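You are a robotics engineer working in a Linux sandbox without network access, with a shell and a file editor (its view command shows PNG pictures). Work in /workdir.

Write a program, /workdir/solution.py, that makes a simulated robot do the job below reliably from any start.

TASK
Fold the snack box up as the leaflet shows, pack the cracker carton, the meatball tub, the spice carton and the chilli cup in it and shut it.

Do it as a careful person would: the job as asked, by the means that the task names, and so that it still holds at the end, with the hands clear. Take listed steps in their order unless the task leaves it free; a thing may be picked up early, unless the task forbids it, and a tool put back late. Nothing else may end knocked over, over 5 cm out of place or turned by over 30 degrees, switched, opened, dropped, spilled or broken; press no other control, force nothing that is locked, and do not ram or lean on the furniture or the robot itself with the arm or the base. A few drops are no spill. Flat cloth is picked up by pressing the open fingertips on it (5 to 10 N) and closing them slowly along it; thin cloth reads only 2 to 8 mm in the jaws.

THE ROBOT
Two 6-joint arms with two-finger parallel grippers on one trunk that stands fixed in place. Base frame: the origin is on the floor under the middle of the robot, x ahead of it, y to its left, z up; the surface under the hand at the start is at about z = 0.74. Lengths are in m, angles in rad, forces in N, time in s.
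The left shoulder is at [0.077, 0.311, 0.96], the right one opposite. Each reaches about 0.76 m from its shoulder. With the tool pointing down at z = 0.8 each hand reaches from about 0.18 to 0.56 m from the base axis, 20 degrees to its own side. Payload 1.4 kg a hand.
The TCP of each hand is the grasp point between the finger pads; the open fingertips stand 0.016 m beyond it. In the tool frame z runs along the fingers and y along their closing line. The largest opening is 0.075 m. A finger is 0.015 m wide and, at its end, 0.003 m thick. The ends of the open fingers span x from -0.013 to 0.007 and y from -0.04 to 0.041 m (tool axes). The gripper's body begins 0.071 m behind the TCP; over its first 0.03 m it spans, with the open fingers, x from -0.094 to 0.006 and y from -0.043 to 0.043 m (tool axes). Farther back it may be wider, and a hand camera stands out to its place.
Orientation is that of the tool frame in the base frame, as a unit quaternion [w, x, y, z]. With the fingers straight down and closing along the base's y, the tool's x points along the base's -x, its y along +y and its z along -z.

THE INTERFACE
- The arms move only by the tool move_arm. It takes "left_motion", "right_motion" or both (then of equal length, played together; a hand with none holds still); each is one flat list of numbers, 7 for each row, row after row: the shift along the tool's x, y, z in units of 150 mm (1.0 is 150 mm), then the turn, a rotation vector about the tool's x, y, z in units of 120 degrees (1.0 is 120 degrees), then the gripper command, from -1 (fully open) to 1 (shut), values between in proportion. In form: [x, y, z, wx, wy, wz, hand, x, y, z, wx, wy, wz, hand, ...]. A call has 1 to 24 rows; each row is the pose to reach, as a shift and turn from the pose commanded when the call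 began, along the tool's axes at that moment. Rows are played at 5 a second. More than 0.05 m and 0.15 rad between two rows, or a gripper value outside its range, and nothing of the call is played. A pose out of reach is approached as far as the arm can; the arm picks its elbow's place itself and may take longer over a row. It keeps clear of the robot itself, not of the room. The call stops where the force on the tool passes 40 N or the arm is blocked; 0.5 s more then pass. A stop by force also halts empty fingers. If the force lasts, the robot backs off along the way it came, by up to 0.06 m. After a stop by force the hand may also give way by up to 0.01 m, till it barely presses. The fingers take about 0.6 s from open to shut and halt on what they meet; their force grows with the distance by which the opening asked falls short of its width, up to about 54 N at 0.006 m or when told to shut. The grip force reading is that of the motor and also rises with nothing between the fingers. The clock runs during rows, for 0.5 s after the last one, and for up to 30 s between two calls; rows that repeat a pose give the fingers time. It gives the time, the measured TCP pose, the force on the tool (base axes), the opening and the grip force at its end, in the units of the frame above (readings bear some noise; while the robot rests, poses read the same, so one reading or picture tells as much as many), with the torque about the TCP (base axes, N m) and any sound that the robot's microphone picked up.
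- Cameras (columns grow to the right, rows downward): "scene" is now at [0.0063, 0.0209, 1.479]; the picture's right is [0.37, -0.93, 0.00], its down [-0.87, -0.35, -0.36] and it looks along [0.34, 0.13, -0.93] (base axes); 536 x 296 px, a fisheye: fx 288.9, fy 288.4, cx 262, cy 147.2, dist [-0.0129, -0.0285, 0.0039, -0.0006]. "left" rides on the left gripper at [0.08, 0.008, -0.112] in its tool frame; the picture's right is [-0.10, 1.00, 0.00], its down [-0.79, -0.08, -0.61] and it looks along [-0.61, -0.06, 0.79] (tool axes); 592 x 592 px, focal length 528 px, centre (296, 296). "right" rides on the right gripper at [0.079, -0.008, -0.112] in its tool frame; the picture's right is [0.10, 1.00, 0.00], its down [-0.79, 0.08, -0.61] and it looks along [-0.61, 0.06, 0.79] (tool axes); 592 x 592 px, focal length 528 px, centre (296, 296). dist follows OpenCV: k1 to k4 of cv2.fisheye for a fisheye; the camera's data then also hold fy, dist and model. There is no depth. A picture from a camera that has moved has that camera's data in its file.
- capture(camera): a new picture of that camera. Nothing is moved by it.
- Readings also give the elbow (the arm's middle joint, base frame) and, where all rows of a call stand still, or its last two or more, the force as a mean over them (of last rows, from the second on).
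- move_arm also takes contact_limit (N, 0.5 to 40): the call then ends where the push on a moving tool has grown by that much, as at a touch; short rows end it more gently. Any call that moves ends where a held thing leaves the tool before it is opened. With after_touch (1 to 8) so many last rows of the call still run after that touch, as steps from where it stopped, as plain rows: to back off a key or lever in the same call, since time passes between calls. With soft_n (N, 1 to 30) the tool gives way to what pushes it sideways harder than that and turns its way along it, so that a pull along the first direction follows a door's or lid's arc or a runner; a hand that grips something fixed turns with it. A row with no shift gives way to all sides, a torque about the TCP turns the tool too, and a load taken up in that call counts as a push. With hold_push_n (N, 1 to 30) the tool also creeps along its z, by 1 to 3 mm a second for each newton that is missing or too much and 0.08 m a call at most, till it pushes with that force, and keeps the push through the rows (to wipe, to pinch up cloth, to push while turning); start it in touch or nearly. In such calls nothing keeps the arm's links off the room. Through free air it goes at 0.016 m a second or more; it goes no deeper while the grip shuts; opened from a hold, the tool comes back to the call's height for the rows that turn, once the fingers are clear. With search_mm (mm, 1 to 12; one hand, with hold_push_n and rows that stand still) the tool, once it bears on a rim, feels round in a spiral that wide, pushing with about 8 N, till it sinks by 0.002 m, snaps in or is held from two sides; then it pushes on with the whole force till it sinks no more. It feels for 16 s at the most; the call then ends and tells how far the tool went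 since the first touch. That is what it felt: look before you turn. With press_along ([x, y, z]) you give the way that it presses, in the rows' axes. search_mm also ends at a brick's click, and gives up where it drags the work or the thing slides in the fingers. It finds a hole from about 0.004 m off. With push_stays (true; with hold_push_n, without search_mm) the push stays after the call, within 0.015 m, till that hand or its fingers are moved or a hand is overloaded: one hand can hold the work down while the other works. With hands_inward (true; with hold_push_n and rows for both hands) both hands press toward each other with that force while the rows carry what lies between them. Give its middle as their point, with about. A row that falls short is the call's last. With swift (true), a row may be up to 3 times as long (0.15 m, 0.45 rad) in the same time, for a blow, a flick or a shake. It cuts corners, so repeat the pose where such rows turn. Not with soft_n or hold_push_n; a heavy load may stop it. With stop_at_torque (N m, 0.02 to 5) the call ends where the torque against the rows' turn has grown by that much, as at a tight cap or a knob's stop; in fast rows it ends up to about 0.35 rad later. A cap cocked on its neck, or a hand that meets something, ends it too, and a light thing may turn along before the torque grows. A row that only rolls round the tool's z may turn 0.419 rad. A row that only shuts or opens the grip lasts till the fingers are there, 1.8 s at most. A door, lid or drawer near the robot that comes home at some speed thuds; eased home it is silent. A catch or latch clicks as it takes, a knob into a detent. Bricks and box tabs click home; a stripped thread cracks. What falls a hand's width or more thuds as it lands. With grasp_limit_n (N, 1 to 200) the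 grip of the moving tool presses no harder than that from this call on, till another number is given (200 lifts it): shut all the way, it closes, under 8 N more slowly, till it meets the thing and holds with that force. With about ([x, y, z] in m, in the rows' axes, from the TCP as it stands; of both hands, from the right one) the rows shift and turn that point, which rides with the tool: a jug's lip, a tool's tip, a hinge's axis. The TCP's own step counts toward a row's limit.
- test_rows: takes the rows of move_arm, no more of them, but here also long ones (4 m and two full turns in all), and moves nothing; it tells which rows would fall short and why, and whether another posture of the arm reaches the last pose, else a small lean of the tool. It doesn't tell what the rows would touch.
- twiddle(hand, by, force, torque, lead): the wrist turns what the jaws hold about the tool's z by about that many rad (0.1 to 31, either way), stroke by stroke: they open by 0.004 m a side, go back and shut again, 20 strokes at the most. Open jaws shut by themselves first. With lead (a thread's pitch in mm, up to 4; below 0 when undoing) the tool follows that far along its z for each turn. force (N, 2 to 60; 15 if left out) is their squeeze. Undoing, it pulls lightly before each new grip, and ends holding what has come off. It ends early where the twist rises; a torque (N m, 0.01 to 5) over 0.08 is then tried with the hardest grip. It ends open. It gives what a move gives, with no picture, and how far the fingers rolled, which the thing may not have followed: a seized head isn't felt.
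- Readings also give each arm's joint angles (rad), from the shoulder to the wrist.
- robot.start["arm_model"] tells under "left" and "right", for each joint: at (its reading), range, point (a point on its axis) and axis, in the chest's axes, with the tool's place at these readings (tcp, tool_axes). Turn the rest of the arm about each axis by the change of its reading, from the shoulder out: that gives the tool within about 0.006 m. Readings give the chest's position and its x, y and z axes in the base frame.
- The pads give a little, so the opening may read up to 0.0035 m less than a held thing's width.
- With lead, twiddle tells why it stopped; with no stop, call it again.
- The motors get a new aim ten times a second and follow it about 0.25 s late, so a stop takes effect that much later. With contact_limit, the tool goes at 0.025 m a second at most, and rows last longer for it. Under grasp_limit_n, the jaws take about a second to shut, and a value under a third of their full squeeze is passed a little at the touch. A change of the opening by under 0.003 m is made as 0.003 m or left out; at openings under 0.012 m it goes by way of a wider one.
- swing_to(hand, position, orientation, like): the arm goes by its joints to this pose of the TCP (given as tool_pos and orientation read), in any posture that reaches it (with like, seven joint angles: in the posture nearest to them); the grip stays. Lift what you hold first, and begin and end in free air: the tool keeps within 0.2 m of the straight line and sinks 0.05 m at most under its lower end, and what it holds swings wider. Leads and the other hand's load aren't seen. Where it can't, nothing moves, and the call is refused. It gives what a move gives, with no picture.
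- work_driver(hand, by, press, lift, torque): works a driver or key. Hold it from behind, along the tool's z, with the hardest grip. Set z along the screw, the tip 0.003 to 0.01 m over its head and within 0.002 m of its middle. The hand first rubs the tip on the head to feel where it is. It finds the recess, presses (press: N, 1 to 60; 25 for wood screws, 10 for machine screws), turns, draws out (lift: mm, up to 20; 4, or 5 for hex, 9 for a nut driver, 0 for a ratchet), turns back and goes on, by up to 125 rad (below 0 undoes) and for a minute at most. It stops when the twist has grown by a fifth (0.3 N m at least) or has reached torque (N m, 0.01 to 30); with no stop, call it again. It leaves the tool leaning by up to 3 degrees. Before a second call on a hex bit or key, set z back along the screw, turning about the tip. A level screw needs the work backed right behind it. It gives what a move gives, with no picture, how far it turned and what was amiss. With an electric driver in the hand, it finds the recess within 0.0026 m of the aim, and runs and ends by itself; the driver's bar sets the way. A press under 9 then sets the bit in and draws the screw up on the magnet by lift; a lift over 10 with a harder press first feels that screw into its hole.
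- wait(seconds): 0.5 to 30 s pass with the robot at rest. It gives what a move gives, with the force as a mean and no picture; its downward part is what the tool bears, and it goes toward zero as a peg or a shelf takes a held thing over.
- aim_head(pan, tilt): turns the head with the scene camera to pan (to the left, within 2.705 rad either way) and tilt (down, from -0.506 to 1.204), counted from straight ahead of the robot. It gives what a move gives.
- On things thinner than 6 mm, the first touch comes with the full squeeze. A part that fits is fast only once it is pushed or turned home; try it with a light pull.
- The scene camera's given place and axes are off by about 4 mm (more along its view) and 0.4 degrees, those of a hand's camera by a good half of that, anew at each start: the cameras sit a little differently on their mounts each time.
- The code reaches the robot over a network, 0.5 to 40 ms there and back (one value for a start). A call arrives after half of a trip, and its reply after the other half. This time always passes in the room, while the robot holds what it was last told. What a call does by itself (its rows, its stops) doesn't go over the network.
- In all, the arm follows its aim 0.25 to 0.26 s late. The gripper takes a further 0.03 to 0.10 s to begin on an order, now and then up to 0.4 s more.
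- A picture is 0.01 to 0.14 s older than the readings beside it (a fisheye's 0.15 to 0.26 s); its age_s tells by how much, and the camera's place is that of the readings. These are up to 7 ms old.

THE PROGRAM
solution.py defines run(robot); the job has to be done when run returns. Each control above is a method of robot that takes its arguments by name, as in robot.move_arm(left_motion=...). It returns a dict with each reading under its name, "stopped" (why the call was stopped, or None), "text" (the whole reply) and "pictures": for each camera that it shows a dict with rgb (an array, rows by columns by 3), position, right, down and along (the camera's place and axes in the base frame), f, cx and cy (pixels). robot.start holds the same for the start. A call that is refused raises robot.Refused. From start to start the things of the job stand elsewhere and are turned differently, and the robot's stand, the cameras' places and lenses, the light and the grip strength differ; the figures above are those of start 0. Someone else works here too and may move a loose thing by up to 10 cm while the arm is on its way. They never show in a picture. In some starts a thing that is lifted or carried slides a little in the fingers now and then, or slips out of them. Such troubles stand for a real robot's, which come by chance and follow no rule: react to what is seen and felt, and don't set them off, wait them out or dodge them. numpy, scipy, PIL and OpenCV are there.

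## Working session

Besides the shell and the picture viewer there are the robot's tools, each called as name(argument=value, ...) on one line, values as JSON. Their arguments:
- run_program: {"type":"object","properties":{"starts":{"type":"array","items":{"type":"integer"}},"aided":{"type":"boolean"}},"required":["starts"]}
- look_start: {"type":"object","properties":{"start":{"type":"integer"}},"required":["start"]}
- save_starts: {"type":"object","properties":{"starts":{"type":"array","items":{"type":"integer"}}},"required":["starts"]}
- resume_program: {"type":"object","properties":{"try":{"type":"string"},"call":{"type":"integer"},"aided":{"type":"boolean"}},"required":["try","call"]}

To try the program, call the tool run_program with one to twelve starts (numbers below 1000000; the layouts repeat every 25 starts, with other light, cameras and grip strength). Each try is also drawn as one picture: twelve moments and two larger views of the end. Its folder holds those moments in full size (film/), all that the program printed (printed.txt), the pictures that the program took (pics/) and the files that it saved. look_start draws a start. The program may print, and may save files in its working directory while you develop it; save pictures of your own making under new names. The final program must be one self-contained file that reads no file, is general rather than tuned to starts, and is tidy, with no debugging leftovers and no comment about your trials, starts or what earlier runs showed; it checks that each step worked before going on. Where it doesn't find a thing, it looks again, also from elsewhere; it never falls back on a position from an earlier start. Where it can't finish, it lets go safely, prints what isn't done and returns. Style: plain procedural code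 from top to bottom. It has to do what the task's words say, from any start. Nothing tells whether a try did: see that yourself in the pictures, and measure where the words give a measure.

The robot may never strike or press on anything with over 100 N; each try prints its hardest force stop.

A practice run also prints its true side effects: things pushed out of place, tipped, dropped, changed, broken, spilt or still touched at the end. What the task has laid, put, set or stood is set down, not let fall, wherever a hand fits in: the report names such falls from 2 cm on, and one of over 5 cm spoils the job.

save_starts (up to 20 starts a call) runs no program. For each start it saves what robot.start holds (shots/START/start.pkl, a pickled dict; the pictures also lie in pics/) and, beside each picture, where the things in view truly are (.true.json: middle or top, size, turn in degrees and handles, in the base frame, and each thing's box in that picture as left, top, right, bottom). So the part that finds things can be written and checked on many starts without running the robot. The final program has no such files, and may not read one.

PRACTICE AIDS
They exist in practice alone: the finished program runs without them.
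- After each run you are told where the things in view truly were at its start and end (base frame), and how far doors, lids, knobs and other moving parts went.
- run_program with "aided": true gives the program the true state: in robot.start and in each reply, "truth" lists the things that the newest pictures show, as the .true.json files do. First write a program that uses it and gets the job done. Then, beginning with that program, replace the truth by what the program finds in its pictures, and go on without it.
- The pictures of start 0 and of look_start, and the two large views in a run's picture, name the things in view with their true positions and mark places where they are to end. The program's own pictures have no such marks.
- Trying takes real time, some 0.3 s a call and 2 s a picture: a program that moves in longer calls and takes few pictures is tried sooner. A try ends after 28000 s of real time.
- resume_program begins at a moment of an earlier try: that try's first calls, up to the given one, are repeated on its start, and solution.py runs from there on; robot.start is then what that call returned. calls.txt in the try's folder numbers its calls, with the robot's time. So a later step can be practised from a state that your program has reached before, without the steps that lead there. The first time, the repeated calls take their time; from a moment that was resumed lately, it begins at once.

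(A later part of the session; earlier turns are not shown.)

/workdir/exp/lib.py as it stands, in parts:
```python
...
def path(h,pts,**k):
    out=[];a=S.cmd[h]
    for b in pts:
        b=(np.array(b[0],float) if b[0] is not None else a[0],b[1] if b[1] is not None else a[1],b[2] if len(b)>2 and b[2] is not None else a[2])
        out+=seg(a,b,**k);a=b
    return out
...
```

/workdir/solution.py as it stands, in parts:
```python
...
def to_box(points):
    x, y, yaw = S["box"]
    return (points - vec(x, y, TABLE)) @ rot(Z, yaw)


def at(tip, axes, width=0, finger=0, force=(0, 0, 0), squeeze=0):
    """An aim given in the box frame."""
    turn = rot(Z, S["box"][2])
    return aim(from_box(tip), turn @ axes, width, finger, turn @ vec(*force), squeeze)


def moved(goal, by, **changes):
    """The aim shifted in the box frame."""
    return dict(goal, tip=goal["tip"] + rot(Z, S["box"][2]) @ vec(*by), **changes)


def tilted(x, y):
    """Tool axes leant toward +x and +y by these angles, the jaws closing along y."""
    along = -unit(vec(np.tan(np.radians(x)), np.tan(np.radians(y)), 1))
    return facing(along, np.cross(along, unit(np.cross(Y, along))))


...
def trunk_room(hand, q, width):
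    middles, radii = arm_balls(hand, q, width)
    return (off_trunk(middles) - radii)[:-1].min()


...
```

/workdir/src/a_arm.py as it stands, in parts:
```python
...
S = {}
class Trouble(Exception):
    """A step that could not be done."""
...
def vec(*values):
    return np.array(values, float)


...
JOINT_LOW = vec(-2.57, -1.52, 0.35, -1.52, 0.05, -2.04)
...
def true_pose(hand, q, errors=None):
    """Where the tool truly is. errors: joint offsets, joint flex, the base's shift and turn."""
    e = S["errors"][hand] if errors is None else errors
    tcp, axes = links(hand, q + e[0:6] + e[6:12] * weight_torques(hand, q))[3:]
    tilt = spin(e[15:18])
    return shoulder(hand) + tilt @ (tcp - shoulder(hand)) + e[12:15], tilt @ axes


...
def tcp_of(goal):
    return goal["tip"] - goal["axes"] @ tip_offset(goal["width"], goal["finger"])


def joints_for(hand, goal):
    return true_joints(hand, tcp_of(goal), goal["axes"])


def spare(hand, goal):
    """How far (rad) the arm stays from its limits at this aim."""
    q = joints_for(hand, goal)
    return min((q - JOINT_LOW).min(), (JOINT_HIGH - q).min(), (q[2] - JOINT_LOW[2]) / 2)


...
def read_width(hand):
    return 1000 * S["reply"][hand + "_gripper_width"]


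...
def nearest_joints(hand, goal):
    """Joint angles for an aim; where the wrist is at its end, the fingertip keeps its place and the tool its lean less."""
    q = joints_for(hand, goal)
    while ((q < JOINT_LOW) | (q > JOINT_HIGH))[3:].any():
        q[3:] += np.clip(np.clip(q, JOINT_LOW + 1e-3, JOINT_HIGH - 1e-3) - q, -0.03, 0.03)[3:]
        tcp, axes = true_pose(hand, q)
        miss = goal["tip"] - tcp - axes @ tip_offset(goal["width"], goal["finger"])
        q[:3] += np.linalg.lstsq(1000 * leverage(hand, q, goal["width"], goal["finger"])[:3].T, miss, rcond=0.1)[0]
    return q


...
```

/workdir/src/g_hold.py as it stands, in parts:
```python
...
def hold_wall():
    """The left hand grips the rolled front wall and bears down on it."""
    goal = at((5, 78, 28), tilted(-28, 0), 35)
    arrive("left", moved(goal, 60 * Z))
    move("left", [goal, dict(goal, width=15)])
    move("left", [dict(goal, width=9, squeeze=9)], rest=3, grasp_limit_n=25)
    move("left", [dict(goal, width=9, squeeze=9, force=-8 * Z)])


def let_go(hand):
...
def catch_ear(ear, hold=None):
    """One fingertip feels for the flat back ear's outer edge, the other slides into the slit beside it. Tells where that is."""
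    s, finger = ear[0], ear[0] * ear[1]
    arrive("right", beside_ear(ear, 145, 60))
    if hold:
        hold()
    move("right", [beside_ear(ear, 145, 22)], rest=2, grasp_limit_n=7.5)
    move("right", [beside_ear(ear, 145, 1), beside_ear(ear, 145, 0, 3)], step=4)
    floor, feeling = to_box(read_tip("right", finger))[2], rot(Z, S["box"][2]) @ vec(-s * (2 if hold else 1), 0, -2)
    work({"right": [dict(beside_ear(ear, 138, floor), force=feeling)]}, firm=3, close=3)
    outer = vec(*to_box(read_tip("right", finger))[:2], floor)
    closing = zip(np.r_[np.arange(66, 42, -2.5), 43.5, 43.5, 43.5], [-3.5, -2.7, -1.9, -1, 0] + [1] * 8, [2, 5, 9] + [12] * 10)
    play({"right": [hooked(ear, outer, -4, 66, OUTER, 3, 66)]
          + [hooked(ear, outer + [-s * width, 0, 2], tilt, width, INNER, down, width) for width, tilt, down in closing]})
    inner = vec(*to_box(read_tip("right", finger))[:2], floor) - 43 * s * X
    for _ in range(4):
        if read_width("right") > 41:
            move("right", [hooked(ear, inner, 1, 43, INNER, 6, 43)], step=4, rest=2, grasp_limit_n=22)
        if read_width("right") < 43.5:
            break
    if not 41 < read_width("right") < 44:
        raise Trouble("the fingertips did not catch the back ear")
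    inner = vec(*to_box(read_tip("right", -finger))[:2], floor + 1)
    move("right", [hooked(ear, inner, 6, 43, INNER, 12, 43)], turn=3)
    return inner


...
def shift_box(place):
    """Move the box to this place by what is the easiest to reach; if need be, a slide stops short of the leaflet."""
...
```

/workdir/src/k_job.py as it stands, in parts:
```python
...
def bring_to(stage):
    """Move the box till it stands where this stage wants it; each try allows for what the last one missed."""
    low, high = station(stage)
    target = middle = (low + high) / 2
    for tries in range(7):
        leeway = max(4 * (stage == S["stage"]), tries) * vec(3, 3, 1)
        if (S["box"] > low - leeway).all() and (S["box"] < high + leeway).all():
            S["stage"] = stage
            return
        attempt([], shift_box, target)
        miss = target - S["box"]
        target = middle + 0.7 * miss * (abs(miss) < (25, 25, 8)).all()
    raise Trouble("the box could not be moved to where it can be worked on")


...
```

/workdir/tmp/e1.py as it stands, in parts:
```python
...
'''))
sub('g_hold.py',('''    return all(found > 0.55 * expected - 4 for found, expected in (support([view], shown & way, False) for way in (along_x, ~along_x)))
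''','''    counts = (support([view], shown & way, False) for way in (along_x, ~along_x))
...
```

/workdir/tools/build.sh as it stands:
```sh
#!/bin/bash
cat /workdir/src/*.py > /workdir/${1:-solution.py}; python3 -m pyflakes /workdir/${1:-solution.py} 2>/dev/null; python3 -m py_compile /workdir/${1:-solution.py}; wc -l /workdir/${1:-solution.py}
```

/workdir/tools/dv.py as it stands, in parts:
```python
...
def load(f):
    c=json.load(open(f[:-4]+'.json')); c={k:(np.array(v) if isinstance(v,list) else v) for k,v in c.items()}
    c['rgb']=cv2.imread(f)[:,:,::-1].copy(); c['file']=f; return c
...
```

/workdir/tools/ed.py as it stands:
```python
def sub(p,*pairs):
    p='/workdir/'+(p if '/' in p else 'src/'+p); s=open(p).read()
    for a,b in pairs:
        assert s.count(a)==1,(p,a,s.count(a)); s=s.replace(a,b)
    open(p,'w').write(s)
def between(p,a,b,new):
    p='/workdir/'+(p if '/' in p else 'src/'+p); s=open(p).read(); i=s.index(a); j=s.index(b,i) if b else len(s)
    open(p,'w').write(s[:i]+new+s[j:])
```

```bash
cd /workdir; python - <<'E'
import sys; sys.path.insert(0,'tools')
from ed import *
sub('a_arm.py',('''    """Joint angles for an aim; where the wrist is at its end, the fingertip keeps its place and the tool its lean less."""
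    q = joints_for(hand, goal)
''','''    """Joint angles for an aim; a stretched arm points at it, and a wrist at its end gives up lean rather than place."""
    q = joints_for(hand, goal)
    q += max(0, JOINT_LOW[2] - q[2]) * vec(0, -0.5, 1, -0.5, 0, 0)
'''))
sub('g_hold.py',('''    """The left hand grips the rolled front wall and bears down on it."""
    goal = at((5, 78, 28), tilted(-28, 0), 35)
''','''    """The left hand grips the rolled front wall, as near its middle as it reaches, and bears down on it."""
    goals = [at((x, 78, 28), tilted(-28, 0), 35) for x in range(5, -46, -10)]
    goal = max(goals, key=lambda goal: min(0.05, spare("left", moved(goal, 60 * Z))))
'''),('''grasp_limit_n=25)
''','''grasp_limit_n=25)
    if read_width("left") < 5:
        raise Trouble("the left hand has missed the front wall")
'''))
sub('k_job.py',('''    target = middle = (low + high) / 2
''','''    target = middle = (low + high) / 2
    if 10 < S["angles"]["near side"] < 60:  # it makes a poor handle now, and can be raised farther out as well
        high += (25, 0, 8)
'''),('''    for _ in range(4):
        if S["angles"][panel] < least:''','''    for _ in range(6):
        if S["angles"][panel] < least:'''))
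E
cat > tmp/q.py <<'E'
import sys,pickle,glob,numpy as np
for _f in sorted(glob.glob('/workdir/src/*.py')): exec(compile(open(_f).read(),_f,'exec'),globals())
np.set_printoptions(precision=2,suppress=True,linewidth=200)
class Stop(Exception): pass
def arrive(hand,goal):
    q=nearest_joints(hand,goal); print(to_box(goal['tip']).round(),'elbow %.2f'%q[2],'miss %.1f'%np.linalg.norm(true_pose(hand,q)[0]-tcp_of(goal)),'trunk %.0f'%trunk_room(hand,q,35),end=' | '); raise Stop
W=[]
for d in ['runs/138_start122']+sorted(glob.glob('runs/130_*')):
    M=pickle.load(open(d+'/marks.pkl','rb'))
    k=min(k for k in M if M[k][0]['angles']['far wing']>80); S.update(M[k][0]); S['reply']=M[k][1]
    for box in ((375,-200,-18),(425,-190,-3),(449,-217,-3)):
        S['box']=vec(*box)
        try: hold_wall()
        except Stop: pass
    print()
    W+=[e['hands']['left'][3] for e in pickle.load(open(d+'/log.pkl','rb')) if e['name']=='move_arm' and e['where'].endswith('hold_wall:69')]
print(np.sort(W).round(1))
M=pickle.load(open('runs/138_start118/marks.pkl','rb')); S.update(M[146][0]); S['reply']=M[146][1]
def attempt(*a): print('shift',a[2]); S['box']=vec(*a[2])
for box in ((496,-241,5),(510,-243,7),(530,-243,7)):
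    S['box']=vec(*box); print(box); bring_to('near side')
def slide(e,p): print('slide',e,p)
S['box']=vec(530,-243,7); shift_box(vec(473,-243,0))
E
python tmp/q.py; tools/build.sh; awk 'length>130' solution.py; cp solution.py tmp/sol_139.py; diff tmp/sol_136.py solution.py; python -c "import solution"
```

```text
[ 5. 78. 88.] elbow 0.82 miss 0.1 trunk 121 | [-5. 78. 88.] elbow 0.60 miss 0.1 trunk 132 | [-45.  78.  88.] elbow 0.35 miss 2.9 trunk 116 | 
[ 5. 78. 88.] elbow 0.99 miss 0.1 trunk 96 | [ 5. 78. 88.] elbow 0.76 miss 0.0 trunk 117 | [-35.  78.  88.] elbow 0.54 miss 0.0 trunk 102 | 
[ 5. 78. 88.] elbow 1.12 miss 0.1 trunk 95 | [ 5. 78. 88.] elbow 0.93 miss 0.1 trunk 116 | [-15.  78.  88.] elbow 0.59 miss 0.1 trunk 120 | 
[ 5. 78. 88.] elbow 1.05 miss 0.1 trunk 97 | [ 5. 78. 88.] elbow 0.83 miss 0.1 trunk 122 | [-25.  78.  88.] elbow 0.54 miss 0.1 trunk 116 | 
[ 5. 78. 88.] elbow 1.03 miss 0.1 trunk 99 | [ 5. 78. 88.] elbow 0.82 miss 0.1 trunk 122 | [-25.  78.  88.] elbow 0.49 miss 0.0 trunk 117 | 
[ 5. 78. 88.] elbow 1.09 miss 0.1 trunk 99 | [ 5. 78. 88.] elbow 0.89 miss 0.1 trunk 121 | [-15.  78.  88.] elbow 0.51 miss 0.1 trunk 125 | 
[ 5. 78. 88.] elbow 1.05 miss 0.0 trunk 107 | [ 5. 78. 88.] elbow 0.83 miss 0.0 trunk 130 | [-25.  78.  88.] elbow 0.55 miss 0.0 trunk 124 | 
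[ 5. 78. 88.] elbow 0.99 miss 0.1 trunk 106 | [ 5. 78. 88.] elbow 0.75 miss 0.1 trunk 128 | [-35.  78.  88.] elbow 0.55 miss 0.0 trunk 113 | 
[ 5. 78. 88.] elbow 0.97 miss 0.1 trunk 110 | [ 5. 78. 88.] elbow 0.73 miss 0.1 trunk 132 | [-35.  78.  88.] elbow 0.50 miss 0.1 trunk 117 | 
[ 5. 78. 88.] elbow 1.00 miss 0.1 trunk 104 | [ 5. 78. 88.] elbow 0.77 miss 0.1 trunk 125 | [-35.  78.  88.] elbow 0.56 miss 0.1 trunk 110 | 
[ 5. 78. 88.] elbow 0.88 miss 0.1 trunk 119 | [ 5. 78. 88.] elbow 0.55 miss 0.1 trunk 140 | [-45.  78.  88.] elbow 0.42 miss 0.1 trunk 116 | 
[ 5. 78. 88.] elbow 0.96 miss 0.1 trunk 106 | [ 5. 78. 88.] elbow 0.71 miss 0.1 trunk 127 | [-35.  78.  88.] elbow 0.47 miss 0.1 trunk 112 | 
[ 5. 78. 88.] elbow 1.06 miss 0.1 trunk 102 | [ 5. 78. 88.] elbow 0.85 miss 0.1 trunk 124 | [-25.  78.  88.] elbow 0.57 miss 0.1 trunk 118 | 
[0.  8.7 8.7 8.8 8.8 8.8 8.8 8.8 8.8 8.8 8.8 8.8 8.8 8.9 8.9 8.9 8.9 8.9 8.9 8.9 8.9 8.9 8.9 8.9 8.9 8.9 9.  9.  9.  9.  9.  9.  9.  9.  9.  9.  9.  9.  9.  9.  9.  9.  9.1 9.1 9.2 9.2 9.2 9.2 9.2
 9.2 9.2 9.2 9.2 9.2 9.2]
(496, -241, 5)
(510, -243, 7)
(530, -243, 7)
shift [ 470.   -244.42    0.  ]
slide (-1, 1) [ 473. -243.    0.]
2366 /workdir/solution.py
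243c243
<     """Joint angles for an aim; where the wrist is at its end, the fingertip keeps its place and the tool its lean less."""
---
>     """Joint angles for an aim; a stretched arm points at it, and a wrist at its end gives up lean rather than place."""
244a245
>     q += max(0, JOINT_LOW[2] - q[2]) * vec(0, -0.5, 1, -0.5, 0, 0)
1271,1272c1272,1274
<     """The left hand grips the rolled front wall and bears down on it."""
<     goal = at((5, 78, 28), tilted(-28, 0), 35)
---
>     """The left hand grips the rolled front wall, as near its middle as it reaches, and bears down on it."""
>     goals = [at((x, 78, 28), tilted(-28, 0), 35) for x in range(5, -46, -10)]
>     goal = max(goals, key=lambda goal: min(0.05, spare("left", moved(goal, 60 * Z))))
1275a1278,1279
>     if read_width("left") < 5:
>         raise Trouble("the left hand has missed the front wall")
1379c1383
<         elif side < 10 and S["angles"][end + " back ear"] < 10:
---
>         elif side < 20 and S["angles"][end + " back ear"] < 10:
1381c1385
<                 yield slide, ear, beside_ear(ear, 145, 0), hooked(ear, (95 * s, -104, 3), 6, 43, INNER), 0.02
---
>                 yield slide, ear, beside_ear(ear, 145, 0), hooked(ear, (95 * s, -104, 3), 6, 43, INNER), 0.02 + (side > 10) / 10
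1439c1443
<     scooping = max((26, 20, 14, 8), key=lambda under: ease("right", moved(behind_edge(now, 45, under=under), 9 * s * X)))
---
>     scooping = max((38, 32, 26, 20, 14, 8), key=lambda under: ease("right", moved(behind_edge(now, 45, under=under), 9 * s * X)))
2211a2216,2217
>     if 10 < S["angles"]["near side"] < 60:  # it makes a poor handle now, and can be raised farther out as well
>         high += (25, 0, 8)
2225c2231
<     for _ in range(4):
---
>     for _ in range(6):
```

```bash
cd /workdir; cmp solution.py tmp/sol_139.py && echo same
```

```text
same
```

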